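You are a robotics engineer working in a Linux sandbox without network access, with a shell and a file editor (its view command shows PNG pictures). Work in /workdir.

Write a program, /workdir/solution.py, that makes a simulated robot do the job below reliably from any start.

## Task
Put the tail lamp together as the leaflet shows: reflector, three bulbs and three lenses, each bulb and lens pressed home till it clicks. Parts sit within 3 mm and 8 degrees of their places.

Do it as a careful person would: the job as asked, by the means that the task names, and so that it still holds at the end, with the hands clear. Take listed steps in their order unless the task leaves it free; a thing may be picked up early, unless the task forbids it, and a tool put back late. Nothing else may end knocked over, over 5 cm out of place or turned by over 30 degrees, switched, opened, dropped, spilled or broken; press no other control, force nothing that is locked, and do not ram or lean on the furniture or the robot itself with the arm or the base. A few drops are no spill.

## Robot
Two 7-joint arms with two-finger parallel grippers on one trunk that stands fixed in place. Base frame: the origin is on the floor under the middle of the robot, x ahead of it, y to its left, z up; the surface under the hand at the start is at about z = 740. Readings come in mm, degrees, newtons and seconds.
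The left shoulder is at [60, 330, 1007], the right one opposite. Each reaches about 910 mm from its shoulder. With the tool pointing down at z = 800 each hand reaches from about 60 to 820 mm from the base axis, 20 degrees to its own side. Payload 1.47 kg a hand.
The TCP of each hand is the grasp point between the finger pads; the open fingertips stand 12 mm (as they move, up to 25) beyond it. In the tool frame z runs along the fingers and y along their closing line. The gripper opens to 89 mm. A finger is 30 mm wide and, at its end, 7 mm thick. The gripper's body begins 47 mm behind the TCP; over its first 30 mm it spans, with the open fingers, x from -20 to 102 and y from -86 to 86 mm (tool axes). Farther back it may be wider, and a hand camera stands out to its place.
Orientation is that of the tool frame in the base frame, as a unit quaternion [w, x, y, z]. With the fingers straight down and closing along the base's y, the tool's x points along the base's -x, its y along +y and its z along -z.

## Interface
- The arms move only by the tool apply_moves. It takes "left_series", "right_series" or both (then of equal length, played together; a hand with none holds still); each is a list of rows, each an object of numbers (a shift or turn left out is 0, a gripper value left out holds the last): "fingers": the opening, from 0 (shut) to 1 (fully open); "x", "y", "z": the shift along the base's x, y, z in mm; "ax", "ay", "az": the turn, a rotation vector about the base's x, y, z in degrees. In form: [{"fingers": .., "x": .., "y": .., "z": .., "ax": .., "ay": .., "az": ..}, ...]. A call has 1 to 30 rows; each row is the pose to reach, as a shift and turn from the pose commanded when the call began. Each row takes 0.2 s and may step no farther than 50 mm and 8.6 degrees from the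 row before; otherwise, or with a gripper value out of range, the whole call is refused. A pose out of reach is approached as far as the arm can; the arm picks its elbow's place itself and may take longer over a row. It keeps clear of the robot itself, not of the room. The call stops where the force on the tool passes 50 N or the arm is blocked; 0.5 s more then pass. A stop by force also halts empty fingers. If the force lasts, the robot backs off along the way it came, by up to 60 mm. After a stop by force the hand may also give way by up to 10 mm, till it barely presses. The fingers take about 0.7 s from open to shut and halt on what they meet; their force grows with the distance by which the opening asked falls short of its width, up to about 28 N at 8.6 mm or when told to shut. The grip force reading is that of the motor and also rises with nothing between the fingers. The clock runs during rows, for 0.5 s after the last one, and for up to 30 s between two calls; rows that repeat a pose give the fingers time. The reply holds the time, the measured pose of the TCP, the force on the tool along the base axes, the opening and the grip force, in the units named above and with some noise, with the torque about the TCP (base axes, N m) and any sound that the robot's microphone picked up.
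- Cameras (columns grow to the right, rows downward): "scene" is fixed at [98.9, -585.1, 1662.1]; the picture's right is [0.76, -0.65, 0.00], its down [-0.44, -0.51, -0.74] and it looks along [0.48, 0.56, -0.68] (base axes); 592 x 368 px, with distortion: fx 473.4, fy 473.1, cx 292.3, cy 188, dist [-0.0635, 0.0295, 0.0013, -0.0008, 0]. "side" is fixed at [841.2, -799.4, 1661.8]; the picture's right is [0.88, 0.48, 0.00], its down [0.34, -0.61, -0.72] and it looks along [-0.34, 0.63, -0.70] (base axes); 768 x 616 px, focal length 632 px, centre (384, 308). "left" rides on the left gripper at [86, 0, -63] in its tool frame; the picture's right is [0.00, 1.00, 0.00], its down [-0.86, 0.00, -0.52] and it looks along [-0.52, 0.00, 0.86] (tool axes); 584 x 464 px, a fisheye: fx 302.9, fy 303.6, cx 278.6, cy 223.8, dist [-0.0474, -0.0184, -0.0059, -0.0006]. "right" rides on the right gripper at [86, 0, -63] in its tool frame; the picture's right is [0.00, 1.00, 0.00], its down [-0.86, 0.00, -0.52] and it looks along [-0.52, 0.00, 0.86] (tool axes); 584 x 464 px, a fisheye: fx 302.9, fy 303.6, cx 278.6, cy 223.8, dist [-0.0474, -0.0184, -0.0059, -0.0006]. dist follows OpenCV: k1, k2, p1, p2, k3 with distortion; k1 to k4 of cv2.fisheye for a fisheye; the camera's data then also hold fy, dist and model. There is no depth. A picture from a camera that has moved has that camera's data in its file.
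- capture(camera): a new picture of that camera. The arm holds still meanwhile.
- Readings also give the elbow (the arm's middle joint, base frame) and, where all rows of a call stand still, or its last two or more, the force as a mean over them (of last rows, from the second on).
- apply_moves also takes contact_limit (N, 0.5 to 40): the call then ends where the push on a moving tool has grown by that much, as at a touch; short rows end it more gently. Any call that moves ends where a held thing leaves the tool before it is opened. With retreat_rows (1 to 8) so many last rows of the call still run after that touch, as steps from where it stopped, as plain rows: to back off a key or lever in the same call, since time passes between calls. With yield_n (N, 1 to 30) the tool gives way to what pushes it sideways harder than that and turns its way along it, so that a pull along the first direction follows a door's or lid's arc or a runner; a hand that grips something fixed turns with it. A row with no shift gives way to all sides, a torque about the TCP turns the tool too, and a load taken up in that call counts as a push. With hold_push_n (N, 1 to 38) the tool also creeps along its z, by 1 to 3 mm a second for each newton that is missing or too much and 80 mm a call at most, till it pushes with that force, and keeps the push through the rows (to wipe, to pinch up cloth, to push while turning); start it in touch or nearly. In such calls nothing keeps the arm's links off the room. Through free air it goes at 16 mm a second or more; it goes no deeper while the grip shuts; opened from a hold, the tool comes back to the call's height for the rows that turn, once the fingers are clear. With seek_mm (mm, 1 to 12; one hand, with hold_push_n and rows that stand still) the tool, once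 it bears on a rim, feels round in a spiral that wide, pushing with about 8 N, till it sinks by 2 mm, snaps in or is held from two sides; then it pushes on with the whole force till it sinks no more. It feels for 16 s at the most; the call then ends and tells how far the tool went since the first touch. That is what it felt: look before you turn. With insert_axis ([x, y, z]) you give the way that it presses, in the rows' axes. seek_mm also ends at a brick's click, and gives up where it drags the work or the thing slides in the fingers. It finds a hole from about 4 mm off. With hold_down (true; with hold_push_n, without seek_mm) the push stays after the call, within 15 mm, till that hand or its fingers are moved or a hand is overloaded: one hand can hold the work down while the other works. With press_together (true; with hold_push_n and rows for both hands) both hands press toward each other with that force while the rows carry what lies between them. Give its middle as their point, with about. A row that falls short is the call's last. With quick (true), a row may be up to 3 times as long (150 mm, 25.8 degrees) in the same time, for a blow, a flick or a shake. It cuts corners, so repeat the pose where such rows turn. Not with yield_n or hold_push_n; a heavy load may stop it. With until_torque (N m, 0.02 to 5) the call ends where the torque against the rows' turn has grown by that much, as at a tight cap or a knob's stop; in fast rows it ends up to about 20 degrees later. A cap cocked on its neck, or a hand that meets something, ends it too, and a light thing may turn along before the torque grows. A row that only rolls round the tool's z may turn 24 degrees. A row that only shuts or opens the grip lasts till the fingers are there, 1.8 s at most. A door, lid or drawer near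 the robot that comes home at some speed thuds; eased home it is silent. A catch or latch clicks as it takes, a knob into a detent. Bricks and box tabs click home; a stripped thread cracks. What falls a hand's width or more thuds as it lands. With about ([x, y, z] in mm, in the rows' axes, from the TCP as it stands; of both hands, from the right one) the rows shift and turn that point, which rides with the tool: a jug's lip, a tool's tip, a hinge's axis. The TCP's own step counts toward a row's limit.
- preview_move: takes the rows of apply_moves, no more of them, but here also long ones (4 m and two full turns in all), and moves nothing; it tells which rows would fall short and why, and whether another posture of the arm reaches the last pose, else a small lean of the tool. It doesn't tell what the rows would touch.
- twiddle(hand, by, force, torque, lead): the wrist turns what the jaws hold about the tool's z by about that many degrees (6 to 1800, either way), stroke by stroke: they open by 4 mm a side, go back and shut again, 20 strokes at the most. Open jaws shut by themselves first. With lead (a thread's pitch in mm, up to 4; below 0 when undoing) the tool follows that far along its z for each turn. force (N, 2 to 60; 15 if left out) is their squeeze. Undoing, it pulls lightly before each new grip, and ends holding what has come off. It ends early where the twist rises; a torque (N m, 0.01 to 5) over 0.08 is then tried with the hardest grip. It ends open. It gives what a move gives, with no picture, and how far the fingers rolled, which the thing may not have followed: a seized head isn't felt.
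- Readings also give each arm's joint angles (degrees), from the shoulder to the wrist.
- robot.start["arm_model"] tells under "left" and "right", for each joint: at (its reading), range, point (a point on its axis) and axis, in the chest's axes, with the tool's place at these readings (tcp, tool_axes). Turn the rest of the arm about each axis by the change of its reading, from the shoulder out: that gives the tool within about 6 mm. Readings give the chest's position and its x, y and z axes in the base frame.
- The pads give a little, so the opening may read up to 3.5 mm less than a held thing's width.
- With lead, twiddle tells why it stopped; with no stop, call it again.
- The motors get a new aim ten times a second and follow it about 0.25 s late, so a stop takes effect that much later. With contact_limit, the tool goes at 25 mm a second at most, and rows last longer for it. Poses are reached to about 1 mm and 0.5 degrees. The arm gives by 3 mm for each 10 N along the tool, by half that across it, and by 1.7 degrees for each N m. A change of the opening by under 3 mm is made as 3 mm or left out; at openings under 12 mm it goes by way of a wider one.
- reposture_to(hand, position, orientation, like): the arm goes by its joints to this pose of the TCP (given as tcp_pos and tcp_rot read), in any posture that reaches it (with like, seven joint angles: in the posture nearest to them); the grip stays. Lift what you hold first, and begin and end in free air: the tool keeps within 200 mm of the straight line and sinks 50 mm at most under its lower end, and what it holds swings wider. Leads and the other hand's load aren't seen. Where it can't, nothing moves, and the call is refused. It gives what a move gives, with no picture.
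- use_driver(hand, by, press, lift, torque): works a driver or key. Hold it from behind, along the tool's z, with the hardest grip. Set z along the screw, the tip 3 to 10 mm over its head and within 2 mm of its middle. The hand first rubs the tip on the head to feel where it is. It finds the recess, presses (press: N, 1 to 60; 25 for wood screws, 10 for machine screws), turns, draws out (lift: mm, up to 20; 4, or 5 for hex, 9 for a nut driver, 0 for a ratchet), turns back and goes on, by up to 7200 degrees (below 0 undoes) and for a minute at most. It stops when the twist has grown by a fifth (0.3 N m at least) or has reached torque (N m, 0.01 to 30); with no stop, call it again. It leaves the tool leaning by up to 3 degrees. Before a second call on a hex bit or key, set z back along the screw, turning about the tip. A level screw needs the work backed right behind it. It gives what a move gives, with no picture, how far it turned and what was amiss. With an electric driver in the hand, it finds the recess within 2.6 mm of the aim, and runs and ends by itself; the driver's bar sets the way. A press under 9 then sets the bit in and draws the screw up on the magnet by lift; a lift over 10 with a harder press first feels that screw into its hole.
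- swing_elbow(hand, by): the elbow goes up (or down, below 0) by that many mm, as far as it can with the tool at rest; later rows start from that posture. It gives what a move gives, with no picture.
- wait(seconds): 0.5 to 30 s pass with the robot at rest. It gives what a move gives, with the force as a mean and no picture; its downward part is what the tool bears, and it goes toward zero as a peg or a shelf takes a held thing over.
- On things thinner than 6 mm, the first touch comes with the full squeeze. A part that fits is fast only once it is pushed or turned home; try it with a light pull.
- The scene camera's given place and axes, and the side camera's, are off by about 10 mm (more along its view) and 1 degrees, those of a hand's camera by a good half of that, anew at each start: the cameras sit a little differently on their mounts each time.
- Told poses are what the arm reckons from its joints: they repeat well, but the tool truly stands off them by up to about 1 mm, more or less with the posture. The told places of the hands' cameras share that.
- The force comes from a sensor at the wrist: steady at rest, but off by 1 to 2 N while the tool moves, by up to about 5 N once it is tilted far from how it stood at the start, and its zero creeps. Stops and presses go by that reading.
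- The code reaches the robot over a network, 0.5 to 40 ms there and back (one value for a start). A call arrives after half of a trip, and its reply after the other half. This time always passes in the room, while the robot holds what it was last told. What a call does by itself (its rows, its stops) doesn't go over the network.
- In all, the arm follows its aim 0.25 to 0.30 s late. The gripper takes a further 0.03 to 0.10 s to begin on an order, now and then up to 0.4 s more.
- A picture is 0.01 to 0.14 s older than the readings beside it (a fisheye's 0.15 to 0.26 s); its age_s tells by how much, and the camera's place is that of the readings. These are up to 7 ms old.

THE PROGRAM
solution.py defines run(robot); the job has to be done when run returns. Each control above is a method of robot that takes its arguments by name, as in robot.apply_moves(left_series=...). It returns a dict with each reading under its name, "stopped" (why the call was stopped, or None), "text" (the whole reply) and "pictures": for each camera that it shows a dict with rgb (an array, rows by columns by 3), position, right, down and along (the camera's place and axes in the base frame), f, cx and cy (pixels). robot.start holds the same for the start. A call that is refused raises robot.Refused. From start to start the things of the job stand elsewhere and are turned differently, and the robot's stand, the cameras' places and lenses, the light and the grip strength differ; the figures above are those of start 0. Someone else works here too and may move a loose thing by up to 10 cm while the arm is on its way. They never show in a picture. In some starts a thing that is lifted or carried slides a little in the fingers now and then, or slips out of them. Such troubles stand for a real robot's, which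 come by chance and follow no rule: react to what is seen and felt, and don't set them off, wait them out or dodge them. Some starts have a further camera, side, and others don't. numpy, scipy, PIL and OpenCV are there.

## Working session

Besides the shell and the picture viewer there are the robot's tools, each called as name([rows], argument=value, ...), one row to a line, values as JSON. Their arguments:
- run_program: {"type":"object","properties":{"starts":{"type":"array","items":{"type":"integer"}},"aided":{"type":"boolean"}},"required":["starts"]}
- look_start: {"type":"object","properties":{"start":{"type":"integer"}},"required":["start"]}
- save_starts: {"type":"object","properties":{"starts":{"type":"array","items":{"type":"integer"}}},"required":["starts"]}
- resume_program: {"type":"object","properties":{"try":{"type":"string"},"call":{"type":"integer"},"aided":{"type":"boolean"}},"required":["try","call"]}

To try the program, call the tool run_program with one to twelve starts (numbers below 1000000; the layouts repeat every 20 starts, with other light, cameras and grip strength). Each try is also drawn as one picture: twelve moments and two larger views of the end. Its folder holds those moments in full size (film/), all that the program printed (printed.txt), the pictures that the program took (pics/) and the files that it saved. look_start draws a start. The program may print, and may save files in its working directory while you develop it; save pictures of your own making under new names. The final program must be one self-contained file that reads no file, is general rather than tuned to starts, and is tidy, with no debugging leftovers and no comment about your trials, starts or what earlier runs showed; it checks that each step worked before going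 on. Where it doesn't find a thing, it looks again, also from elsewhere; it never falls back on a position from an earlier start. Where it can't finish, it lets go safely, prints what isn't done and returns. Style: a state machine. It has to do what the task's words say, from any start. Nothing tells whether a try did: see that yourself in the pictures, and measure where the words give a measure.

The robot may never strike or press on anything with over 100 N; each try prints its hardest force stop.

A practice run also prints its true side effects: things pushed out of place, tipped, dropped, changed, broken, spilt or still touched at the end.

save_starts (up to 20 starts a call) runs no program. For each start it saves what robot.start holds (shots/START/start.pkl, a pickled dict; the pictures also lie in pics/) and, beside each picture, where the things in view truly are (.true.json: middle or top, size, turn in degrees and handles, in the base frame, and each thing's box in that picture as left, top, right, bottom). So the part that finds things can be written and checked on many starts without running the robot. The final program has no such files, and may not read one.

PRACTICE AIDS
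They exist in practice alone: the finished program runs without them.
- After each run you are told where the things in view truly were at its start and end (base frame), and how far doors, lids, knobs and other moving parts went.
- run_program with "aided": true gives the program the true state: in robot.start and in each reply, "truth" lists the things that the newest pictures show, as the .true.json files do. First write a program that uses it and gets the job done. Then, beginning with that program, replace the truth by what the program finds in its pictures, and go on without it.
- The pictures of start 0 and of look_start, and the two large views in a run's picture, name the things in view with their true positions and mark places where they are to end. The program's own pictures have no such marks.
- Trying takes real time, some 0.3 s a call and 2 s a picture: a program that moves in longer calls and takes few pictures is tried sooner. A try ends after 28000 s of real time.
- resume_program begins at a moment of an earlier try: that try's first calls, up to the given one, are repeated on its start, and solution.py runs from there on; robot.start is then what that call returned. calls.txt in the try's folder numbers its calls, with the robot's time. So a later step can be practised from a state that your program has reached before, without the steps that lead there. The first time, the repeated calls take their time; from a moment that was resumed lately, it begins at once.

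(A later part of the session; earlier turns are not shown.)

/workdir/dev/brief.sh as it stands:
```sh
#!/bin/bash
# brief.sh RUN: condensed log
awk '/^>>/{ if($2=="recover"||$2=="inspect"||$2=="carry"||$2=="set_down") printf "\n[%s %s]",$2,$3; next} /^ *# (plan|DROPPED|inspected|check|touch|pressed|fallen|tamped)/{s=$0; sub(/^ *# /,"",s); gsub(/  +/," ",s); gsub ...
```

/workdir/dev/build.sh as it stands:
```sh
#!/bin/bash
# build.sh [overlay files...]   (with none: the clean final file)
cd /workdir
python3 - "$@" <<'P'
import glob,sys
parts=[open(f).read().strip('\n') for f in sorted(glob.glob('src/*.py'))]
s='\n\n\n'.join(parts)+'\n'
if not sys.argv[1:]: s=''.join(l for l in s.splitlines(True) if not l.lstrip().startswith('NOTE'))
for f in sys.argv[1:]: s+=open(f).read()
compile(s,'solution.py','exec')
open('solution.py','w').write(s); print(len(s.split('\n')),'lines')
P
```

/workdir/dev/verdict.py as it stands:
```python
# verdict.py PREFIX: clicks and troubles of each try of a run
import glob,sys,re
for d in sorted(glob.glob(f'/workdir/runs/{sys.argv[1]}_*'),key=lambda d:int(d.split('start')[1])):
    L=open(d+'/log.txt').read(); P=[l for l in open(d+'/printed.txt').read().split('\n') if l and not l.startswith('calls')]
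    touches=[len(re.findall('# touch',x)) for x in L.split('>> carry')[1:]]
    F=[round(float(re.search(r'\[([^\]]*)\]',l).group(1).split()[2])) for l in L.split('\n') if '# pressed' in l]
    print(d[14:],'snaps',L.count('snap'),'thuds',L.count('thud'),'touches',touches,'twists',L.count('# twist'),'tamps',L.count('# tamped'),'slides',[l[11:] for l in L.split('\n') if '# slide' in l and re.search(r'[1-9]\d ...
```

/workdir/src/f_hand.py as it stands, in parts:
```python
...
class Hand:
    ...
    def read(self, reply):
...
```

run_program(starts=[100,101,102,103,104,105,106,107,108,109,110,111])

```text
start 100: the program ran to its end; ended at 493 s after 361 calls; force stops 0; side effects: none; picture: runs/028_start100/film.png
truly, at the start (base frame, mm): reflector bowl middle [594.0, 38.0, 748.0], turned -175.0 degrees; stop lamp bulb middle [656.0, -214.0, 758.0], turned 91.0 degrees; tail lamp lens middle [686.0, 278.0, 765.0], turned 72.0 degrees; indicator bulb middle [548.0, 71.0, 755.0], turned 94.0 degrees; indicator bulb middle [701.0, -158.0, 755.0], turned 4.0 degrees; indicator lens middle [771.0, -104.0, 765.0], turned 17.0 degrees; indicator lens middle [780.0, -236.0, 765.0], turned 130.0 degrees
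truly, at the end (base frame, mm): reflector bowl middle [691.0, 50.0, 794.0], turned -175.0 degrees; stop lamp bulb middle [690.0, 50.0, 806.0], turned 91.0 degrees; tail lamp lens middle [690.0, 50.0, 805.0], turned 90.0 degrees; indicator bulb middle [690.0, 150.0, 803.0], turned 90.0 degrees; indicator bulb middle [690.0, -50.0, 803.0], turned 92.0 degrees; indicator lens middle [690.0, 150.0, 805.0], turned 2.0 degrees; indicator lens middle [690.0, -50.0, 805.0], turned 131.0 degrees; bright drive sprocket middle [720.0, -515.0, 757.0], turned -90.0 degrees; sprocket board middle [720.0, -515.0, 747.0], turned -90.0 degrees; bulb holder middle [585.0, -120.0, 748.0], turned -90.0 degrees; door middle [51.0, 572.0, 999.0], turned to 0.0 degrees (shut 0.0, open 100.0)
truly, parts that move: door turns from 0 (shut) to 100 (open) degrees: 0 at the start, 0 to 0 on the way, 0 at the end

start 101: the program ran to its end; ended at 502 s after 372 calls; force stops 0; side effects: none; picture: runs/028_start101/film.png
truly, at the start (base frame, mm): reflector bowl middle [587.0, 57.0, 748.0], turned -99.0 degrees; stop lamp bulb middle [675.0, -155.0, 758.0], turned 92.0 degrees; tail lamp lens middle [611.0, 248.0, 765.0], turned 153.0 degrees; indicator bulb middle [769.0, 42.0, 755.0], turned -30.0 degrees; indicator bulb middle [745.0, -148.0, 755.0], turned 140.0 degrees; indicator lens middle [686.0, -218.0, 765.0], turned -108.0 degrees; indicator lens middle [567.0, 141.0, 765.0], turned -65.0 degrees
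truly, at the end (base frame, mm): reflector bowl middle [691.0, 50.0, 794.0], turned -99.0 degrees; stop lamp bulb middle [690.0, 50.0, 806.0], turned 90.0 degrees; tail lamp lens middle [690.0, 50.0, 805.0], turned 90.0 degrees; indicator bulb middle [690.0, 150.0, 803.0], turned -89.0 degrees; indicator bulb middle [690.0, -50.0, 803.0], turned 89.0 degrees; indicator lens middle [690.0, -50.0, 805.0], turned -108.0 degrees; indicator lens middle [690.0, 150.0, 805.0], turned -65.0 degrees; bright drive sprocket middle [720.0, -515.0, 757.0], turned -90.0 degrees; sprocket board middle [720.0, -515.0, 747.0], turned -90.0 degrees; bulb holder middle [585.0, -120.0, 748.0], turned -90.0 degrees; door middle [51.0, 572.0, 999.0], turned to 0.0 degrees (shut 0.0, open 100.0)
truly, parts that move: door turns from 0 (shut) to 100 (open) degrees: 0 at the start, 0 to 0 on the way, 0 at the end

start 102: the program ran to its end; ended at 578 s after 406 calls; force stops 0; side effects: none; picture: runs/028_start102/film.png
truly, at the start (base frame, mm): reflector bowl middle [711.0, 257.0, 748.0], turned 87.0 degrees; stop lamp bulb middle [773.0, -60.0, 758.0], turned 178.0 degrees; tail lamp lens middle [636.0, 360.0, 765.0], turned -69.0 degrees; indicator bulb middle [640.0, -138.0, 755.0], turned -159.0 degrees; indicator bulb middle [538.0, -145.0, 755.0], turned -156.0 degrees; indicator lens middle [752.0, -176.0, 765.0], turned -48.0 degrees; indicator lens middle [567.0, 133.0, 765.0], turned -126.0 degrees; bulb holder middle [585.0, -120.0, 748.0], turned -90.0 degrees
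truly, at the end (base frame, mm): reflector bowl middle [690.0, 50.0, 794.0], turned 50.0 degrees; stop lamp bulb middle [690.0, 50.0, 806.0], turned -90.0 degrees; tail lamp lens middle [690.0, 50.0, 805.0], turned -90.0 degrees; indicator bulb middle [690.0, -50.0, 803.0], turned -87.0 degrees; indicator bulb middle [690.0, 150.0, 803.0], turned -86.0 degrees; indicator lens middle [690.0, -50.0, 805.0], turned -48.0 degrees; indicator lens middle [690.0, 150.0, 805.0], turned -126.0 degrees; bright drive sprocket middle [720.0, -515.0, 757.0], turned -90.0 degrees; sprocket board middle [720.0, -515.0, 747.0], turned -90.0 degrees; bulb holder middle [585.0, -120.0, 748.0], turned -90.0 degrees; door middle [51.0, 572.0, 999.0], turned to 0.0 degrees (shut 0.0, open 100.0)
truly, parts that move: door turns from 0 (shut) to 100 (open) degrees: 0 at the start, 0 to 0 on the way, 0 at the end
reach: the reflector is no longer where it was

start 103: the program ran to its end; ended at 444 s after 338 calls; force stops 0; side effects: none; picture: runs/028_start103/film.png
truly, at the start (base frame, mm): reflector bowl middle [339.0, 554.0, 748.0], turned -17.0 degrees; stop lamp bulb middle [435.0, 427.0, 758.0], turned 50.0 degrees; tail lamp lens middle [248.0, 710.0, 765.0], turned -28.0 degrees; indicator bulb middle [662.0, 453.0, 755.0], turned 82.0 degrees; indicator bulb middle [406.0, 394.0, 755.0], turned 152.0 degrees; indicator lens middle [815.0, 434.0, 765.0], turned 133.0 degrees; indicator lens middle [671.0, 305.0, 765.0], turned -84.0 degrees; bulb holder middle [569.0, 258.0, 748.0], turned -45.0 degrees; lamp leaflet middle [654.0, 707.0, 873.0], turned -37.0 degrees
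truly, at the end (base frame, mm): reflector bowl middle [523.0, 453.0, 794.0], turned -47.0 degrees; stop lamp bulb middle [523.0, 453.0, 806.0], turned 136.0 degrees; tail lamp lens middle [523.0, 453.0, 805.0], turned -45.0 degrees; indicator bulb middle [453.0, 523.0, 803.0], turned 138.0 degrees; indicator bulb middle [594.0, 382.0, 803.0], turned 134.0 degrees; indicator lens middle [453.0, 523.0, 805.0], turned 101.0 degrees; indicator lens middle [594.0, 382.0, 805.0], turned -86.0 degrees; lamp leaflet middle [654.0, 707.0, 873.0], turned -37.0 degrees; bulb holder middle [569.0, 258.0, 748.0], turned -45.0 degrees

start 104: the program ran to its end; ended at 601 s after 423 calls; force stops 0; side effects: none; picture: runs/028_start104/film.png
truly, at the start (base frame, mm): reflector bowl middle [734.0, 260.0, 748.0], turned 88.0 degrees; stop lamp bulb middle [611.0, -21.0, 758.0], turned -151.0 degrees; tail lamp lens middle [585.0, 141.0, 765.0], turned -106.0 degrees; indicator bulb middle [541.0, 28.0, 755.0], turned 117.0 degrees; indicator bulb middle [533.0, -100.0, 755.0], turned 177.0 degrees; indicator lens middle [693.0, -208.0, 765.0], turned 126.0 degrees; indicator lens middle [662.0, -312.0, 765.0], turned 144.0 degrees; bulb holder middle [585.0, -170.0, 748.0], turned -90.0 degrees
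truly, at the end (base frame, mm): reflector bowl middle [689.0, -1.0, 794.0], turned 78.0 degrees; stop lamp bulb middle [690.0, 0.0, 806.0], turned -90.0 degrees; tail lamp lens middle [690.0, 0.0, 805.0], turned -90.0 degrees; indicator bulb middle [690.0, -100.0, 803.0], turned 91.0 degrees; indicator bulb middle [690.0, 100.0, 803.0], turned 93.0 degrees; indicator lens middle [690.0, 100.0, 805.0], turned 96.0 degrees; indicator lens middle [690.0, -100.0, 805.0], turned 144.0 degrees; bulb holder middle [585.0, -170.0, 748.0], turned -90.0 degrees; bright drive sprocket middle [720.0, -565.0, 757.0], turned -90.0 degrees; sprocket board middle [720.0, -565.0, 747.0], turned -90.0 degrees; door middle [51.0, 522.0, 999.0], turned to 0.0 degrees (shut 0.0, open 100.0)
truly, parts that move: door turns from 0 (shut) to 100 (open) degrees: 0 at the start, 0 to 0 on the way, 0 at the end
reach: the reflector is no longer where it was

start 105: the program ran to its end; ended at 495 s after 357 calls; force stops 0; side effects: none; picture: runs/028_start105/film.png
truly, at the start (base frame, mm): reflector bowl middle [693.0, 270.0, 748.0], turned 151.0 degrees; stop lamp bulb middle [600.0, 8.0, 758.0], turned -51.0 degrees; tail lamp lens middle [606.0, 280.0, 765.0], turned 88.0 degrees; indicator bulb middle [797.0, -89.0, 755.0], turned -155.0 degrees; indicator bulb middle [740.0, -216.0, 755.0], turned 178.0 degrees; indicator lens middle [608.0, 64.0, 765.0], turned -86.0 degrees; indicator lens middle [679.0, -194.0, 765.0], turned -163.0 degrees; distance tube middle [660.0, -855.0, 762.0], turned -90.0 degrees; bright drive sprocket middle [720.0, -515.0, 757.0], turned -90.0 degrees
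truly, at the end (base frame, mm): reflector bowl middle [691.0, 49.0, 794.0], turned 150.0 degrees; stop lamp bulb middle [690.0, 50.0, 806.0], turned -91.0 degrees; tail lamp lens middle [690.0, 50.0, 805.0], turned 90.0 degrees; indicator bulb middle [690.0, 150.0, 803.0], turned -92.0 degrees; indicator bulb middle [690.0, -50.0, 803.0], turned 91.0 degrees; indicator lens middle [690.0, 150.0, 805.0], turned -71.0 degrees; indicator lens middle [690.0, -50.0, 805.0], turned -163.0 degrees; bright drive sprocket middle [720.0, -515.0, 757.0], turned -90.0 degrees; sprocket board middle [720.0, -515.0, 747.0], turned -90.0 degrees; bulb holder middle [585.0, -120.0, 748.0], turned -90.0 degrees; door middle [51.0, 572.0, 999.0], turned to 0.0 degrees (shut 0.0, open 100.0)
truly, parts that move: door turns from 0 (shut) to 100 (open) degrees: 0 at the start, 0 to 0 on the way, 0 at the end

start 106: the program ran to its end; ended at 623 s after 435 calls; force stops 0; side effects: none; picture: runs/028_start106/film.png
truly, at the start (base frame, mm): reflector bowl middle [592.0, 116.0, 748.0], turned -53.0 degrees; stop lamp bulb middle [660.0, -197.0, 758.0], turned 62.0 degrees; tail lamp lens middle [707.0, 308.0, 765.0], turned 59.0 degrees; indicator bulb middle [548.0, -16.0, 755.0], turned -109.0 degrees; indicator bulb middle [659.0, -153.0, 755.0], turned 20.0 degrees; indicator lens middle [730.0, -168.0, 765.0], turned 10.0 degrees; indicator lens middle [767.0, -45.0, 765.0], turned -28.0 degrees
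truly, at the end (base frame, mm): reflector bowl middle [690.0, 51.0, 794.0], turned -52.0 degrees; stop lamp bulb middle [690.0, 50.0, 806.0], turned 92.0 degrees; tail lamp lens middle [690.0, 50.0, 805.0], turned 90.0 degrees; indicator bulb middle [690.0, 150.0, 803.0], turned -88.0 degrees; indicator bulb middle [690.0, -50.0, 803.0], turned 93.0 degrees; indicator lens middle [690.0, -50.0, 805.0], turned -3.0 degrees; indicator lens middle [690.0, 150.0, 805.0], turned -2.0 degrees; bright drive sprocket middle [720.0, -515.0, 757.0], turned -90.0 degrees; sprocket board middle [720.0, -515.0, 747.0], turned -90.0 degrees; bulb holder middle [585.0, -120.0, 748.0], turned -90.0 degrees; door middle [51.0, 572.0, 999.0], turned to 0.0 degrees (shut 0.0, open 100.0)
truly, parts that move: door turns from 0 (shut) to 100 (open) degrees: 0 at the start, 0 to 0 on the way, 0 at the end
inspect: the indicator lens is no longer where it was

start 107: the program ran to its end; ended at 607 s after 447 calls; force stops 0; side effects: none; picture: runs/028_start107/film.png
truly, at the start (base frame, mm): reflector bowl middle [710.0, 292.0, 748.0], turned 18.0 degrees; stop lamp bulb middle [600.0, -285.0, 758.0], turned 5.0 degrees; tail lamp lens middle [607.0, 276.0, 765.0], turned -134.0 degrees; indicator bulb middle [586.0, -54.0, 755.0], turned -150.0 degrees; indicator bulb middle [633.0, -70.0, 755.0], turned -138.0 degrees; indicator lens middle [841.0, -273.0, 765.0], turned 44.0 degrees; indicator lens middle [607.0, 13.0, 765.0], turned 61.0 degrees; bright drive sprocket middle [720.0, -565.0, 757.0], turned -90.0 degrees
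truly, at the end (base frame, mm): reflector bowl middle [690.0, -1.0, 794.0], turned 19.0 degrees; stop lamp bulb middle [690.0, 0.0, 806.0], turned 90.0 degrees; tail lamp lens middle [690.0, 0.0, 805.0], turned -90.0 degrees; indicator bulb middle [690.0, 100.0, 803.0], turned -88.0 degrees; indicator bulb middle [690.0, -100.0, 803.0], turned -90.0 degrees; indicator lens middle [690.0, 100.0, 805.0], turned -87.0 degrees; indicator lens middle [690.0, -100.0, 805.0], turned 61.0 degrees; bulb holder middle [585.0, -170.0, 748.0], turned -90.0 degrees; bright drive sprocket middle [720.0, -565.0, 757.0], turned -90.0 degrees; sprocket board middle [720.0, -565.0, 747.0], turned -90.0 degrees; door middle [51.0, 522.0, 999.0], turned to 0.0 degrees (shut 0.0, open 100.0)
truly, parts that move: door turns from 0 (shut) to 100 (open) degrees: 0 at the start, 0 to 0 on the way, 0 at the end
seat: the indicator lens doesn't go in

start 108: the program ran to its end; ended at 632 s after 449 calls; force stops 0; side effects: none; picture: runs/028_start108/film.png
truly, at the start (base frame, mm): reflector bowl middle [771.0, 274.0, 748.0], turned 161.0 degrees; stop lamp bulb middle [594.0, 65.0, 758.0], turned 132.0 degrees; tail lamp lens middle [664.0, 276.0, 765.0], turned 135.0 degrees; indicator bulb middle [764.0, -91.0, 755.0], turned -124.0 degrees; indicator bulb middle [750.0, -239.0, 755.0], turned 3.0 degrees; indicator lens middle [602.0, -263.0, 765.0], turned -15.0 degrees; indicator lens middle [721.0, -176.0, 765.0], turned 8.0 degrees; bulb holder middle [585.0, -120.0, 748.0], turned -90.0 degrees
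truly, at the end (base frame, mm): reflector bowl middle [690.0, 49.0, 794.0], turned 160.0 degrees; stop lamp bulb middle [690.0, 50.0, 806.0], turned 92.0 degrees; tail lamp lens middle [690.0, 50.0, 805.0], turned 90.0 degrees; indicator bulb middle [690.0, 150.0, 803.0], turned -91.0 degrees; indicator bulb middle [690.0, -50.0, 803.0], turned 88.0 degrees; indicator lens middle [690.0, 150.0, 805.0], turned -33.0 degrees; indicator lens middle [690.0, -50.0, 805.0], turned 8.0 degrees; bright drive sprocket middle [720.0, -515.0, 757.0], turned -90.0 degrees; sprocket board middle [720.0, -515.0, 747.0], turned -90.0 degrees; bulb holder middle [585.0, -120.0, 748.0], turned -90.0 degrees; door middle [51.0, 572.0, 999.0], turned to 0.0 degrees (shut 0.0, open 100.0)
truly, parts that move: door turns from 0 (shut) to 100 (open) degrees: 0 at the start, 0 to 0 on the way, 0 at the end
reach: the reflector is no longer where it was

start 109: the program ran to its end; ended at 504 s after 372 calls; force stops 0; side effects: none; picture: runs/028_start109/film.png
truly, at the start (base frame, mm): reflector bowl middle [752.0, 344.0, 748.0], turned 158.0 degrees; stop lamp bulb middle [581.0, 325.0, 758.0], turned 171.0 degrees; tail lamp lens middle [609.0, 423.0, 765.0], turned 31.0 degrees; indicator bulb middle [567.0, 91.0, 755.0], turned 33.0 degrees; indicator bulb middle [653.0, -117.0, 755.0], turned -144.0 degrees; indicator lens middle [774.0, 226.0, 765.0], turned 149.0 degrees; indicator lens middle [584.0, 195.0, 765.0], turned -84.0 degrees; bulb holder middle [585.0, -70.0, 748.0], turned -90.0 degrees
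truly, at the end (base frame, mm): reflector bowl middle [691.0, 100.0, 794.0], turned 158.0 degrees; stop lamp bulb middle [690.0, 100.0, 806.0], turned 88.0 degrees; tail lamp lens middle [690.0, 100.0, 805.0], turned 90.0 degrees; indicator bulb middle [690.0, 200.0, 803.0], turned 89.0 degrees; indicator bulb middle [690.0, 0.0, 803.0], turned -94.0 degrees; indicator lens middle [690.0, 0.0, 805.0], turned 133.0 degrees; indicator lens middle [690.0, 200.0, 805.0], turned -84.0 degrees; bright drive sprocket middle [720.0, -465.0, 757.0], turned -90.0 degrees; sprocket board middle [720.0, -465.0, 747.0], turned -90.0 degrees; bulb holder middle [585.0, -70.0, 748.0], turned -90.0 degrees
truly, parts that move: door turns from 0 (shut) to 100 (open) degrees: 0 at the start, 0 to 0 on the way, 0 at the end

start 110: the program ran to its end; ended at 562 s after 401 calls; force stops 0; side effects: none; picture: runs/028_start110/film.png
truly, at the start (base frame, mm): reflector bowl middle [635.0, 297.0, 748.0], turned -14.0 degrees; stop lamp bulb middle [524.0, -218.0, 758.0], turned -163.0 degrees; tail lamp lens middle [579.0, 123.0, 765.0], turned -161.0 degrees; indicator bulb middle [701.0, 233.0, 755.0], turned 112.0 degrees; indicator bulb middle [746.0, -188.0, 755.0], turned 39.0 degrees; indicator lens middle [778.0, -20.0, 765.0], turned 106.0 degrees; indicator lens middle [686.0, -166.0, 765.0], turned 17.0 degrees; distance tube middle [660.0, -855.0, 762.0], turned -90.0 degrees; bright drive sprocket middle [720.0, -515.0, 757.0], turned -90.0 degrees; sprocket board middle [720.0, -515.0, 747.0], turned -90.0 degrees
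truly, at the end (base frame, mm): reflector bowl middle [690.0, 50.0, 794.0], turned -29.0 degrees; stop lamp bulb middle [690.0, 50.0, 806.0], turned -88.0 degrees; tail lamp lens middle [690.0, 50.0, 805.0], turned -90.0 degrees; indicator bulb middle [690.0, 150.0, 803.0], turned 89.0 degrees; indicator bulb middle [690.0, -50.0, 803.0], turned 89.0 degrees; indicator lens middle [690.0, 150.0, 805.0], turned 136.0 degrees; indicator lens middle [690.0, -50.0, 805.0], turned 17.0 degrees; bright drive sprocket middle [720.0, -515.0, 757.0], turned -90.0 degrees; sprocket board middle [720.0, -515.0, 747.0], turned -90.0 degrees; bulb holder middle [585.0, -120.0, 748.0], turned -90.0 degrees; door middle [51.0, 572.0, 999.0], turned to 0.0 degrees (shut 0.0, open 100.0)
truly, parts that move: door turns from 0 (shut) to 100 (open) degrees: 0 at the start, 0 to 0 on the way, 0 at the end
inspect: the indicator lens is no longer where it was

start 111: the program ran to its end; ended at 820 s after 610 calls; force stops 0; side effects: none; picture: runs/028_start111/film.png
truly, at the start (base frame, mm): reflector bowl middle [601.0, 270.0, 748.0], turned 99.0 degrees; stop lamp bulb middle [566.0, 102.0, 758.0], turned 139.0 degrees; tail lamp lens middle [706.0, 259.0, 765.0], turned -109.0 degrees; indicator bulb middle [591.0, -241.0, 755.0], turned -94.0 degrees; indicator bulb middle [590.0, 58.0, 755.0], turned -159.0 degrees; indicator lens middle [689.0, -160.0, 765.0], turned -18.0 degrees; indicator lens middle [778.0, 80.0, 765.0], turned 79.0 degrees; bulb holder middle [585.0, -120.0, 748.0], turned -90.0 degrees
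truly, at the end (base frame, mm): reflector bowl middle [691.0, 49.0, 794.0], turned 100.0 degrees; stop lamp bulb middle [690.0, 50.0, 806.0], turned 90.0 degrees; tail lamp lens middle [690.0, 50.0, 805.0], turned -90.0 degrees; indicator bulb middle [690.0, -50.0, 803.0], turned -92.0 degrees; indicator bulb middle [690.0, 150.0, 803.0], turned -89.0 degrees; indicator lens middle [690.0, -50.0, 805.0], turned -18.0 degrees; indicator lens middle [690.0, 150.0, 805.0], turned 95.0 degrees; bright drive sprocket middle [720.0, -515.0, 757.0], turned -90.0 degrees; sprocket board middle [720.0, -515.0, 747.0], turned -90.0 degrees; bulb holder middle [585.0, -120.0, 748.0], turned -90.0 degrees; door middle [51.0, 572.0, 999.0], turned to 0.0 degrees (shut 0.0, open 100.0)
truly, parts that move: door turns from 0 (shut) to 100 (open) degrees: 0 at the start, 0 to 0 on the way, 0 at the end
seat: the stop bulb doesn't go in
seat: the tail lens doesn't go in
reach: the indicator lens is no longer where it was
```

```bash
cd /workdir; head -c 1500 runs/028_start107/calls.txt; ls runs/028_start107 runs/028_start107/film; for d in runs/028_*; do echo $d $(grep -c snap $d/calls.txt) $(grep -c thud $d/calls.txt); done
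```

```text
1 6.8 s reposture_to
2 7.8 s wait
3 7.8 s capture
4 9.8 s reposture_to
5 10.8 s wait
6 10.8 s capture
7 12.6 s reposture_to
8 14.6 s reposture_to
9 15.6 s wait
10 15.6 s capture
11 17.6 s reposture_to
12 18.6 s wait
13 18.6 s capture
14 20.2 s reposture_to
15 21.2 s wait
16 21.2 s capture
17 23.1 s reposture_to
18 24.1 s wait
19 24.1 s capture
20 27.0 s reposture_to
21 28.0 s wait
22 28.0 s capture
23 29.8 s reposture_to
24 30.8 s wait
25 30.8 s capture
26 33.8 s reposture_to
27 35.9 s reposture_to
28 36.9 s wait
29 36.9 s capture
30 39.0 s reposture_to
31 40.0 s wait
32 40.0 s capture
33 41.6 s reposture_to
34 42.6 s wait
35 42.6 s capture
36 44.6 s reposture_to
37 45.6 s wait
38 45.6 s capture
39 48.3 s reposture_to
40 49.3 s wait
41 49.3 s capture
42 51.1 s reposture_to
43 52.1 s wait
44 52.1 s capture
45 55.8 s reposture_to
46 62.4 s reposture_to
47 63.4 s wait
48 63.4 s capture
49 67.0 s reposture_to
50 68.0 s wait
51 68.0 s capture
52 71.5 s reposture_to
53 72.5 s wait
54 72.5 s capture
55 74.4 s reposture_to
56 81.9 s reposture_to
57 82.9 s wait
58 82.9 s capture
59 86.9 s reposture_to
60 88.0 s wait
61 88.0 s capture
62 91.0 s reposture_to
63 92.0 s wait
64 92.0 s capture
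65 117.1 s reposture_to
66 120.4 s reposture_to
67 121.4 s wait
68 121.4 s capture
69 122.6 s apply_moves
70 123.8 s apply_moves
71 124.9 s apply_moves
72 125.9 s wait
73 125.9 s capture
74 127.7 s apply_moves
75 128.7 s wait
76 128.7 s capture
77 130.2 s apply_moves
78 132.0 s apply_moves
79 133.2 sruns/028_start107:
calls.txt
film
film.png
pics
printed.txt
solution.py

runs/028_start107/film:
00_0s.png
01_23s.png
02_48s.png
03_82s.png
04_124s.png
05_158s.png
06_194s.png
07_254s.png
08_318s.png
09_417s.png
10_516s.png
11_607s.png
runs/028_start100 0 0
runs/028_start101 0 0
runs/028_start102 0 0
runs/028_start103 0 0
runs/028_start104 0 0
runs/028_start105 0 0
runs/028_start106 0 0
runs/028_start107 0 0
runs/028_start108 0 0
runs/028_start109 0 0
runs/028_start110 0 0
runs/028_start111 0 0
```

View /workdir/runs/028_start111/film.png

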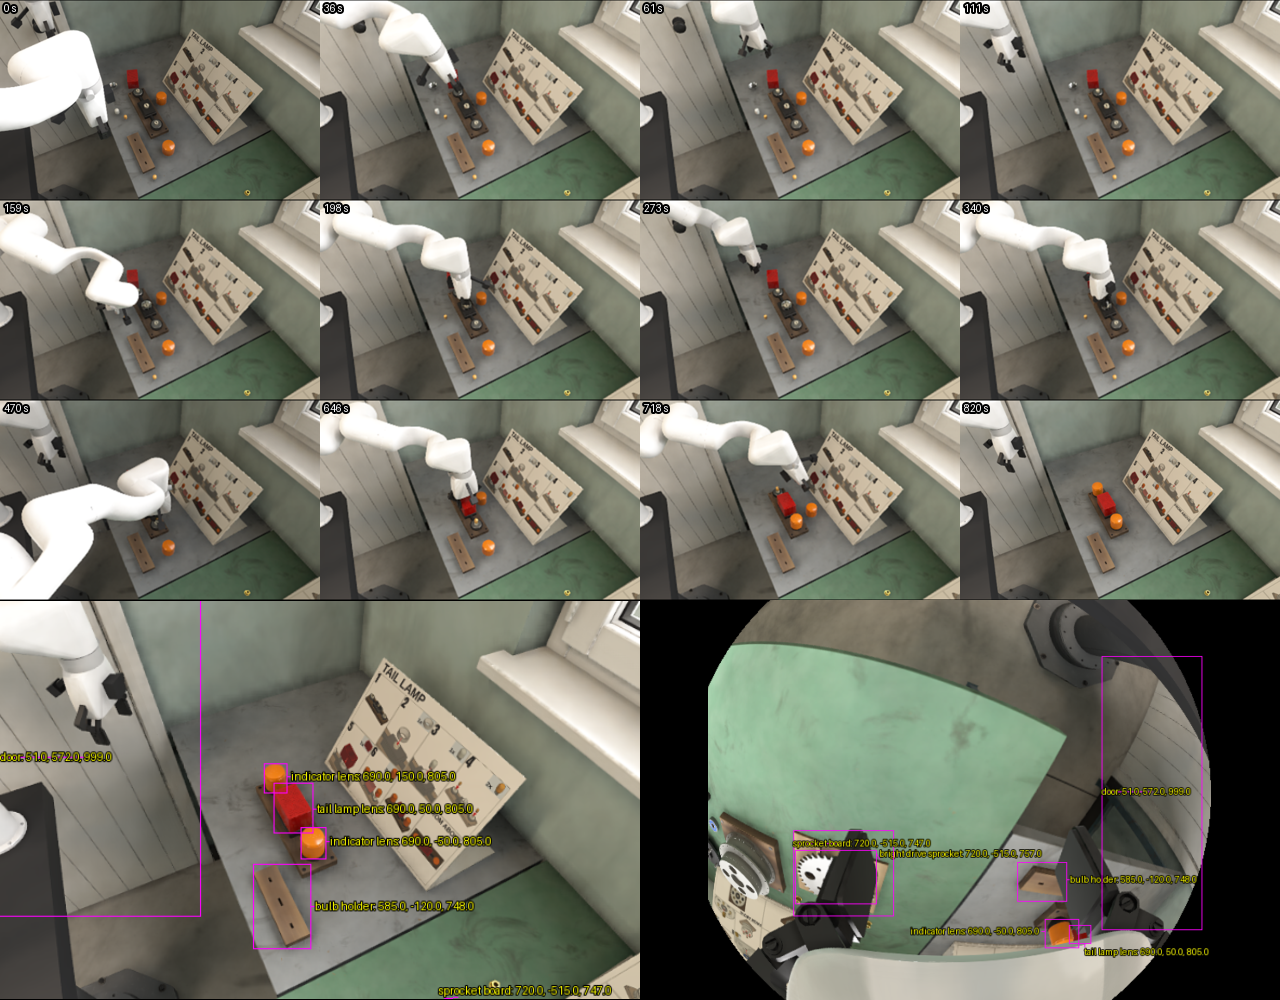

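```bash
cd /workdir; dev/build.sh dev/overlay.py
```

```text
1782 lines
```

run_program(starts=[107,111], aided=true)

```text
start 107: the program ran to its end; ended at 566 s after 403 calls; force stops 0; side effects: none; picture: runs/029_start107/film.png
truly, at the start (base frame, mm): reflector bowl middle [710.0, 292.0, 748.0], turned 18.0 degrees; stop lamp bulb middle [600.0, -285.0, 758.0], turned 5.0 degrees; tail lamp lens middle [607.0, 276.0, 765.0], turned -134.0 degrees; indicator bulb middle [586.0, -54.0, 755.0], turned -150.0 degrees; indicator bulb middle [633.0, -70.0, 755.0], turned -138.0 degrees; indicator lens middle [841.0, -273.0, 765.0], turned 44.0 degrees; indicator lens middle [607.0, 13.0, 765.0], turned 61.0 degrees; bright drive sprocket middle [720.0, -565.0, 757.0], turned -90.0 degrees
truly, at the end (base frame, mm): reflector bowl middle [691.0, 0.0, 794.0], turned 18.0 degrees; stop lamp bulb middle [690.0, 0.0, 806.0], turned 91.0 degrees; tail lamp lens middle [690.0, 0.0, 805.0], turned -90.0 degrees; indicator bulb middle [690.0, 100.0, 803.0], turned -88.0 degrees; indicator bulb middle [690.0, -100.0, 803.0], turned -93.0 degrees; indicator lens middle [690.0, -100.0, 805.0], turned -1.0 degrees; indicator lens middle [690.0, 100.0, 805.0], turned 61.0 degrees; bulb holder middle [585.0, -170.0, 748.0], turned -90.0 degrees; bright drive sprocket middle [720.0, -565.0, 757.0], turned -90.0 degrees; sprocket board middle [720.0, -565.0, 747.0], turned -90.0 degrees; door middle [51.0, 522.0, 999.0], turned to 0.0 degrees (shut 0.0, open 100.0)
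truly, parts that move: door turns from 0 (shut) to 100 (open) degrees: 0 at the start, 0 to 0 on the way, 0 at the end
reach: the tail lens is no longer where it was
calls 403 views 77 real 567

start 111: the program ran to its end; ended at 689 s after 511 calls; force stops 0; side effects: none; picture: runs/029_start111/film.png
truly, at the start (base frame, mm): reflector bowl middle [601.0, 270.0, 748.0], turned 99.0 degrees; stop lamp bulb middle [566.0, 102.0, 758.0], turned 139.0 degrees; tail lamp lens middle [706.0, 259.0, 765.0], turned -109.0 degrees; indicator bulb middle [591.0, -241.0, 755.0], turned -94.0 degrees; indicator bulb middle [590.0, 58.0, 755.0], turned -159.0 degrees; indicator lens middle [689.0, -160.0, 765.0], turned -18.0 degrees; indicator lens middle [778.0, 80.0, 765.0], turned 79.0 degrees; bulb holder middle [585.0, -120.0, 748.0], turned -90.0 degrees
truly, at the end (base frame, mm): reflector bowl middle [690.0, 50.0, 794.0], turned 93.0 degrees; stop lamp bulb middle [690.0, 50.0, 806.0], turned 92.0 degrees; tail lamp lens middle [690.0, 50.0, 805.0], turned -90.0 degrees; indicator bulb middle [690.0, -50.0, 803.0], turned -93.0 degrees; indicator bulb middle [690.0, 150.0, 803.0], turned -89.0 degrees; indicator lens middle [690.0, -50.0, 805.0], turned -18.0 degrees; indicator lens middle [690.0, 150.0, 805.0], turned 79.0 degrees; bright drive sprocket middle [720.0, -515.0, 757.0], turned -90.0 degrees; sprocket board middle [720.0, -515.0, 747.0], turned -90.0 degrees; bulb holder middle [585.0, -120.0, 748.0], turned -90.0 degrees; door middle [51.0, 572.0, 999.0], turned to 0.0 degrees (shut 0.0, open 100.0)
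truly, parts that move: door turns from 0 (shut) to 100 (open) degrees: 0 at the start, 0 to 0 on the way, 0 at the end
seat: the stop bulb doesn't go in
calls 511 views 74 real 661
```

```bash
cd /workdir; python3 dev/verdict.py 029; dev/brief.sh 029_start111 700; awk '/>> carry/{c++} c==2' runs/029_start111/log.txt | cut -c1-200 | head -70
```

```text
029_start107 snaps 6 thuds 0 touches [1, 1, 1, 1, 1, 1, 1] twists 1 tamps 0 slides [] ['reach: the tail lens is no longer where it was']
029_start111 snaps 6 thuds 0 touches [1, 7, 1, 1, 3, 1, 1, 1, 3] twists 24 tamps 0 slides [] ["seat: the stop bulb doesn't go in"]
 | plan reflector left [601.97 271.19 771.04 104.84 -5.] [690.77 49.99 817.04 104.84 -5.] 56.0 26.08 True
[carry 73] | touch (0, 0) 5.9 [-0.05 -0.93 5.9] | pressed reflector 0 [-0.9 -0.2 4.1] -2.5 [0.43 -1.03 -2.5] | check [0.05 0.26 0.] 1.0
[inspect 91] | inspected [567.11 100.93 759.92] -219.16 1.84 | plan stop bulb left [566.62 100.88 784.3 185.84 -5.] [690.52 49.97 831.3 134.84 -5.] 32.0 25.88 True
[carry 123] | touch (0, 0) 9.0 [0.42 -0.17 9.] | touch (1.5, 0) 8.9 [0.52 0.14 8.9] | touch (-1.5, 0) 8.9 [-0.5 -0.08 8.9] | touch (0, 1.5) 8.9 [0.82 1.33 8.9] | touch (0, -1.5) 8.9 [-1.03 -1.33 8.9] | touch (3, 0) 9.1 [3.61 -0.21 9.1] | touch (-3, 0) 9.0 [-3.59 0.09 9.]
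[recover 184]
[carry 185]
[set_down 188] | touch (0, 0) 0.0 [-0.09 -0.24 0.] | check [-0.06 -0.02 0.] 1.0
[inspect 199] | inspected [641.84 359.35 759.92] -56.16 -2.16 | plan stop bulb left [641.44 359.62 784.3 326.34 5.] [690.68 50.08 831.3 292.34 5.] 32.0 25.94 True
[carry 231] | touch (0, 0) 9.1 [0.53 0.14 9.1] | pressed stop bulb 1 [-2.1 1.2 17.6] 0.11 [-0.15 0.03 0.11] | check [-0.32 0.01 0.] 0.84
[inspect 256] | inspected [590.98 56.63 756.92] 19.84 -1.16 | plan indicator bulb left [590.98 56.63 778.21 244.84 0.] [691.15 149.62 825.21 314.84 -0.] 26.8 26.6 True
[carry 288] | touch (0, 0) 9.1 [0.29 -0.04 9.1] | touch (1.5, 0) 9.3 [1.45 -0.27 9.3] | touch (-1.5, 0) 1.5 [-1.36 -0.07 1.5] | pressed indicator bulb 1 [-1.7 0.5 16.6] 0.31 [-0.86 0.17 0.31] | check [-0.67 -0.37 0.] 0.83
[inspect 333] | inspected [591.2 -240.57 755.67] 88.84 2.84 | plan indicator bulb right [591.19 -241.07 778.17 268.84 -5.] [690.38 -50.68 825.17 270.14 -5.] 26.8 26.07 True
[carry 366] | touch (0, 0) 7.1 [-0.06 0.31 7.1] | pressed indicator bulb 1 [-1.9 -1.1 14.5] 0.0 [-0.08 0.17 0.] | check [-0.5 0.2 0.] 0.98 | plan tail lens left [706.36 259.5 782.45 250.51 5.] [690.86 49.86 822.45 269.84 5.] 66.0 26.0 True
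[carry 402] | touch (0, 0) 3.9 [-0.12 -0.53 3.9] | pressed tail lens 1 [3.2 -1.9 19.6] -0.29 [0.09 -0.98 -0.29] | check [-0.1 0.14 0.] 0.89 | plan indicator lens right [689.58 -160.88 783.08 74.84 5.] [690.3 -50.47 821.83 75.14 5.] 62.0 26.08 True
[carry 440] | touch (0, 0) 1.6 [0.1 0.23 1.6] | pressed indicator lens 1 [-0.6 0.3 17.9] -0.29 [0.37 0.52 -0.29] | check [0.01 0.3 0.] 0.81 | plan indicator lens left [777.89 79.71 785.64 187.34 -20.] [689.75 149.44 825.64 187.34 -20.] 62.0 22.28 True
[carry 475] | touch (0, 0) 3.7 [-0.58 -0.29 3.7] | touch (1.5, 0) 5.7 [1.82 0.21 5.7] | touch (-1.5, 0) 2.9 [-0.98 0.01 2.9] | pressed indicator lens 1 [-1.7 0.2 18.3] -0.37 [-0.88 -0.61 -0.37] | check [-0.46 -0.57 0.] 0.78

>> carry 123
124 195.5 travel/carry l [567.  101.8 884. ] F [-0.5 -0.1 -0.3] M [ 0.03 -0.08 -0.01] w 20.0 j [ 25  18   0 109  -4  49  34] 
125 197.3 go_to/swing_to/travel/carry l [691.4  50.2 884.4] F [-0.2 -0.1 -0.7] M [ 0.02 -0.05  0.  ] w 20.0 j [ 23  46   0  65   1  64 -22] 
126 198.5 travel/carry l [690.6  49.5 860.2] F [-0.2 -0.4 -0.3] M [ 0.06 -0.03  0.  ] w 19.6 j [ 23  47   1  67   1  61 -22] 
127 199.5 move/carry l [690.6  49.5 860.4] F [-0.2 -0.1 -0.2] M [ 0.01 -0.04  0.  ] w 19.6 j [ 23  47   1  67   1  61 -22] 
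>> seat 127
128 200.6 view/seat l [690.6  49.6 860.4] F [-0.3 -0.1 -0.3] M [ 0.01 -0.04  0.  ] w 19.6 j [ 23  47   1  67   1  61 -22] 
129 capture 30
   # slide [ 0. -0. -0.]
130 201.9 move/touch_down/seat l [690.6  49.6 860.4] F [-0.3 -0.2 -0.1] M [ 0.04 -0.05  0.  ] w 19.6 j [ 23  47   1  67   1  61 -22] 
131 203.7 sink/touch_down/seat l [690.7  49.7 844.2] F [-0.2 -0.5 -0.4] M [ 0.08 -0.05  0.01] w 19.6 j [ 23  48   1  68   1  59 -22] 
132 205.4 sink/touch_down/seat l [691.   49.5 840.2] F [-0.5 -0.1  0. ] M [ 0.02 -0.09  0.01] w 19.6 j [ 23  48   1  68   1  59 -22] 
   # touch (0, 0) 9.0 [ 0.42 -0.17  9.  ]
133 206.6 nudge/lean/seat l [691.4  49.5 840.2] F [-0.6 -0.1  2.4] M [ 0.08 -0.06  0.01] w 19.6 j [ 23  48   1  68   2  59 -22] 
134 207.8 nudge/lean/seat l [691.3  49.5 840.2] F [-0.6 -0.3  4.1] M [ 0.12 -0.04  0.01] w 19.6 j [ 23  48   1  68   2  58 -22] 
   # leaned 9.0
135 208.9 nudge/seat l [691.6  49.5 840.3] F [-0.4 -0.7  3.9] M [ 0.1  -0.09  0.02] w 19.6 j [ 23  48   0  68   2  58 -20] 
   # twist 2 9.1
136 210.1 nudge/seat l [691.7  49.3 840.3] F [-0.2 -0.1  4.1] M [ 0.09 -0.05 -0.01] w 19.6 j [ 24  48   0  68   2  58 -18] 
   # twist 2 9.1
137 211.3 nudge/seat l [691.3  49.4 840.3] F [ 0.  -0.3  4.2] M [ 0.12 -0.07  0.01] w 19.6 j [ 24  48   0  69   2  58 -17] 
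   # twist 2 9.1
138 212.5 nudge/seat l [691.3  49.  840.3] F [-0.3  0.   4.2] M [ 0.07 -0.09 -0.01] w 19.6 j [ 24  48  -1  69   2  58 -15] 
   # twist 2 9.1
139 213.7 nudge/seat l [691.3  48.9 840.2] F [-0.5 -0.7  4.5] M [ 0.07 -0.03  0.  ] w 19.6 j [ 24  48   0  68   2  58 -16] 
   # twist -2 9.0
140 214.9 nudge/seat l [691.4  49.2 840.2] F [-0.6 -0.6  4.2] M [ 0.07 -0.02  0.01] w 19.6 j [ 23  48   0  69   2  58 -18] 
   # twist -2 9.0
141 216.1 nudge/seat l [690.7  49.2 840.3] F [-0.7  0.2  4.7] M [0.06 0.01 0.01] w 19.6 j [ 23  48   0  69   2  58 -20] 
   # twist -2 9.1
142 217.3 nudge/seat l [690.8  49.2 840.3] F [-0.7 -0.1  4.5] M [ 0.1  -0.05  0.01] w 19.6 j [ 23  48   1  68   1  59 -22] 
   # twist -2 9.1
143 218.4 nudge/seat l [691.   49.3 840.3] F [-0.4 -0.4  4.4] M [ 0.08 -0.01  0.01] w 19.6 j [ 22  48   2  68   1  59 -24] 
   # twist -2 9.1
144 219.6 nudge/seat l [690.8  49.1 840.3] F [-0.5 -0.1  3.9] M [ 0.12 -0.04  0.01] w 19.6 j [ 22  48   2  68   1  58 -26] 
   # twist -2 9.1
145 220.8 nudge/seat l [691.1  49.3 840.3] F [-0.9 -0.5  4.9] M [ 0.07 -0.02  0.01] w 19.6 j [ 22  49   2  68   1  59 -28] 
   # twist -2 9.1
146 222.0 nudge/seat l [691.2  49.3 840.3] F [-0.4  0.2  5. ] M [ 0.06 -0.01  0.01] w 19.6 j [ 21  48   3  68   1  59 -30] 
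   # twist -2 9.1
147 223.0 relax/seat l [691.   49.3 840.3] F [-0.2  0.1  0.5] M [ 0.   -0.01  0.  ] w 19.6 j [ 21  48   3  68   1  59 -30] 
148 224.0 rise/seat l [691.4  49.3 842.3] F [-0.3 -0.3 -0.6] M [ 0.04 -0.06  0.  ] w 19.6 j [ 21  48   3  68   1  59 -30] 
149 225.2 move/touch_down/seat l [692.5  49.9 842.9] F [-0.2  0.  -0.5] M [-0.01 -0.04  0.  ] w 19.6 j [ 22  48   1  67   1  60 -22] 
150 226.6 sink/touch_down/seat l [691.5  50.1 840.1] F [ 0.1 -0.4 -0.1] M [ 0.06 -0.01  0.  ] w 19.6 j [ 22  49   1  68   1  59 -22] 
   # touch (1.5, 0) 8.9 [0.52 0.14 8.9 ]
151 227.8 nudge/lean/seat l [692.8  49.7 840.1] F [-0.5 -0.3  2.6] M [ 0.05 -0.02  0.  ] w 19.6 j [ 23  48   1  68   1  58 -22] 
152 229.0 nudge/lean/seat l [692.7  49.7 840.1] F [-0.8  0.   4.1] M [ 0.01 -0.04  0.  ] w 19.6 j [ 23  48   1  69   1  58 -22] 
   # leaned 8.9
153 230.0 relax/seat l [693.3  49.6 840.2] F [-0.2 -0.1  0.4] M [ 0.02 -0.05  0.  ] w 19.6 j [ 23  48   1  68   1  58 -22] 
154 231.0 rise/seat l [694.1  49.2 843. ] F [ 0.  -0.5 -0.7] M [ 0.06 -0.02  0.  ] w 19.6 j [ 23  48   1  68   1  59 -22] 
155 231.9 move/touch_down/seat l [689.3  49.9 842.7] F [-0.4 -0.2 -0.6] M [ 0.04 -0.07  0.  ] w 19.6 j [ 23  47   1  70   1  58 -22] 
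156 233.6 sink/touch_down/seat l [689.8  49.8 840.1] F [-0.2 -0.4  0.2] M [ 0.04 -0.07  0.01] w 19.6 j [ 23  48   1  70   1  58 -22] 
   # touch (-1.5, 0) 8.9 [-0.5  -0.08  8.9 ]
157 234.8 nudge/lean/seat l [690.3  49.8 840.1] F [-0.1  0.   2.7] M [ 0.07 -0.03  0.  ] w 19.6 j [ 22  48   1  69   1  59 -22] 
158 235.9 nudge/lean/seat l [690.2  49.8 840.1] F [-0.4  0.1  4.4] M [ 0.06 -0.06  0.01] w 19.6 j [ 22  48   1  69   1  58 -22] 
   # leaned 8.9
159 236.9 relax/seat l [690.1  49.7 840. ] F [-0.5  0.   0.2] M [ 0.01 -0.07  0.  ] w 19.6 j [ 22  48   1  68   1  59 -22] 
160 237.9 rise/seat l [690.3  50.1 842.9] F [ 0.  -0.2 -0.6] M [ 0.03 -0.01  0.  ] w 19.6 j [ 23  48   1  68   1  59 -22] 
161 238.9 move/touch_down/seat l [690.7  51.1 843. ] F [ 0.  -0.1 -0.6] M [ 0.01 -0.01  0.  ] w 19.6 j [ 23  48   1  68   1  59 -22] 
162 240.5 sink/touch_down/seat l [691.4  51.  840.1] F [ 1.1 -0.5 -0.2] M [ 0.03 -0.05  0.  ] w 19.6 j [ 23  48   1  68   1  59 -22] 
   # touch (0, 1.5) 8.9 [0.82 1.33 8.9 ]
163 241.7 nudge/lean/seat l [691.7  50.6 840.1] F [-0.4 -0.1  3.9] M [ 0.15 -0.01  0.01] w 19.6 j [ 22  49   1  67   1  60 -22] 
   # leaned 8.9
164 242.7 relax/seat l [690.3  50.8 840. ] F [ 0.  -0.3  0.2] M [ 0.01  0.03 -0.01] w 19.6 j [ 22  48   2  68   1  60 -22] 
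165 243.6 rise/seat l [689.5  51.5 843.2] F [-0.1 -0.1 -0.4] M [ 0.02 -0.02 -0.01] w 19.6 j [ 23  48   1  68   1  60 -22] 
166 244.8 move/touch_down/seat l [689.9  48.7 843.2] F [-0.1 -0.6 -0.8] M [ 0.09 -0.02  0.  ] w 19.6 j [ 22  48   2  68   1  59 -22] 
167 246.4 sink/touch_down/seat l [689.8  48.7 840.1] F [-0.2  0.   0.3] M [ 0.02 -0.02  0.  ] w 19.6 j [ 22  48   2  68   1  59 -22] 
   # touch (0, -1.5) 8.9 [-1.03 -1.33  8.9 ]
168 247.6 nudge/lean/seat l [689.7  48.7 840.1] F [ 0.1 -0.5  2.1] M [-0.02 -0.03  0.  ] w 19.6 j [ 23  48   1  69   1  58 -22] 
169 248.8 nudge/lean/seat l [689.6  48.7 840.1] F [-0.2 -0.4  4.5] M [ 0.03  0.02 -0.01] w 19.6 j [ 23  48   1  69   1  58 -22] 
```

```bash
cd /workdir; cat > dev/touchstats.py <<'P'
import glob,re,sys,collections
import numpy as np
pre=sys.argv[1:]
rows=[]
for d in sorted(glob.glob('/workdir/runs/*_start*')):
    n=d.split('/')[-1]
    if n[:3] not in pre: continue
    try: L=open(d+'/log.txt').read()
    except: continue
    for seg in L.split('# plan ')[1:]:
        head=seg.split('\n')[0]
        if not head.endswith('True') or '>> seat' not in seg: continue
        kind=re.match(r'(.*?) (left|right)',head); body=seg.split('>> seat',1)[1].split('>> recover')[0].split('>> check')[0]
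        t=re.findall(r'# touch \((.*?)\) (\S+) \[(.*?)\]',body); p=re.search(r'# pressed .*\] (\S+) \[(.*?)\]',body)
        rows.append((kind.group(1),len(t),bool(p),n,kind.group(2),body.count('# twist'),p and [float(x) for x in p.group(2).split()],t))
for k in ('reflector','stop bulb','indicator bulb','tail lens','indicator lens'):
    R=[r for r in rows if r[0]==k]; print(k,len(R),sorted(collections.Counter((r[1] if r[2] else 99) for r in R).items()))
    P=np.array([r[6] for r in R if r[2]]); print('   final offset mean',P.mean(0).round(2),'sd',P.std(0).round(2),'max',abs(P).max(0).round(2))
    for r in R:
        if r[1]>1 or not r[2]: print('     ',r[3],r[4],r[1],r[5],r[6],[' '.join(x[2].split()) for x in r[7]])
P
python3 dev/touchstats.py 013 014 015 016 017 018 019 020 021 022 023 024 025 026 027 029
```

```text
reflector 39 [(1, 39)]
   final offset mean [ 0.3  -0.25  0.02] sd [0.42 0.3  1.03] max [1.3  1.03 5.1 ]
stop bulb 42 [(1, 41), (99, 1)]
   final offset mean [0.22 0.06 0.04] sd [0.32 0.31 0.36] max [0.98 1.26 1.9 ]
      029_start111 left 7 12 None ['0.42 -0.17 9.', '0.52 0.14 8.9', '-0.5 -0.08 8.9', '0.82 1.33 8.9', '-1.03 -1.33 8.9', '3.61 -0.21 9.1', '-3.59 0.09 9.']
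indicator bulb 81 [(1, 77), (3, 4)]
   final offset mean [ 0.22  0.04 -0.03] sd [0.46 0.44 0.6 ] max [1.37 1.62 3.32]
      019_start23 left 3 22 [0.03, 0.01, -0.3] ['0.24 -0.12 7.', '1.42 1. 8.7', '-1.06 -0.29 8.6']
      026_start40 right 3 12 [-1.37, -0.1, -0.04] ['0.25 0.55 9.1', '1.6 0.04 9.01', '-1.54 -0.19 1.41']
      026_start43 left 3 12 [-0.62, -0.95, 1.2] ['0.55 0.33 9.9', '1.38 1.31 10.2', '-0.73 -0.99 2.4']
      029_start111 left 3 12 [-0.86, 0.17, 0.31] ['0.29 -0.04 9.1', '1.45 -0.27 9.3', '-1.36 -0.07 1.5']
tail lens 30 [(1, 30)]
   final offset mean [ 0.24  0.08 -0.17] sd [0.28 0.45 0.18] max [0.88 0.98 0.6 ]
indicator lens 60 [(1, 52), (3, 7), (4, 1)]
   final offset mean [ 0.16  0.07 -0.18] sd [0.68 0.59 0.55] max [1.8  2.55 2.91]
      019_start13 left 3 0 [-0.44, -0.46, 0.3] ['0.28 0.2 4.5', '0.8 0.76 5.', '-0.74 -0.92 4.8']
      019_start21 left 3 0 [-0.61, -0.76, -0.5] ['0.09 -0.53 3.8', '0.99 -0.13 4.7', '-1.04 -0.78 2.4']
      019_start23 left 4 0 [-1.49, 2.55, -1.31] ['0.68 0.31 4.79', '0.68 0.51 4.69', '-0.87 -0.31 4.61', '-1.52 1.45 2.8']
      019_start24 right 3 0 [-1.39, -2.2, -2.53] ['0.26 0.13 3.51', '1.09 0.2 3.61', '-1.37 -0.3 3.01']
      019_start28 right 3 0 [-0.33, 0.09, 0.11] ['-0.09 -0.02 4.', '1.53 0.14 5.4', '-1.19 0.08 1.6']
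      019_start28 left 3 0 [0.44, 0.14, 1.08] ['-0. 1.01 6.79', '1.7 -0.49 8.69', '-1.11 1.45 5.69']
      019_start37 left 3 0 [-1.61, 0.29, -0.29] ['-0.17 0.27 4.5', '1.73 -0.23 5.7', '-1.78 0.26 1.2']
      029_start111 left 3 0 [-0.88, -0.61, -0.37] ['-0.58 -0.29 3.7', '1.82 0.21 5.7', '-0.98 0.01 2.9']
```

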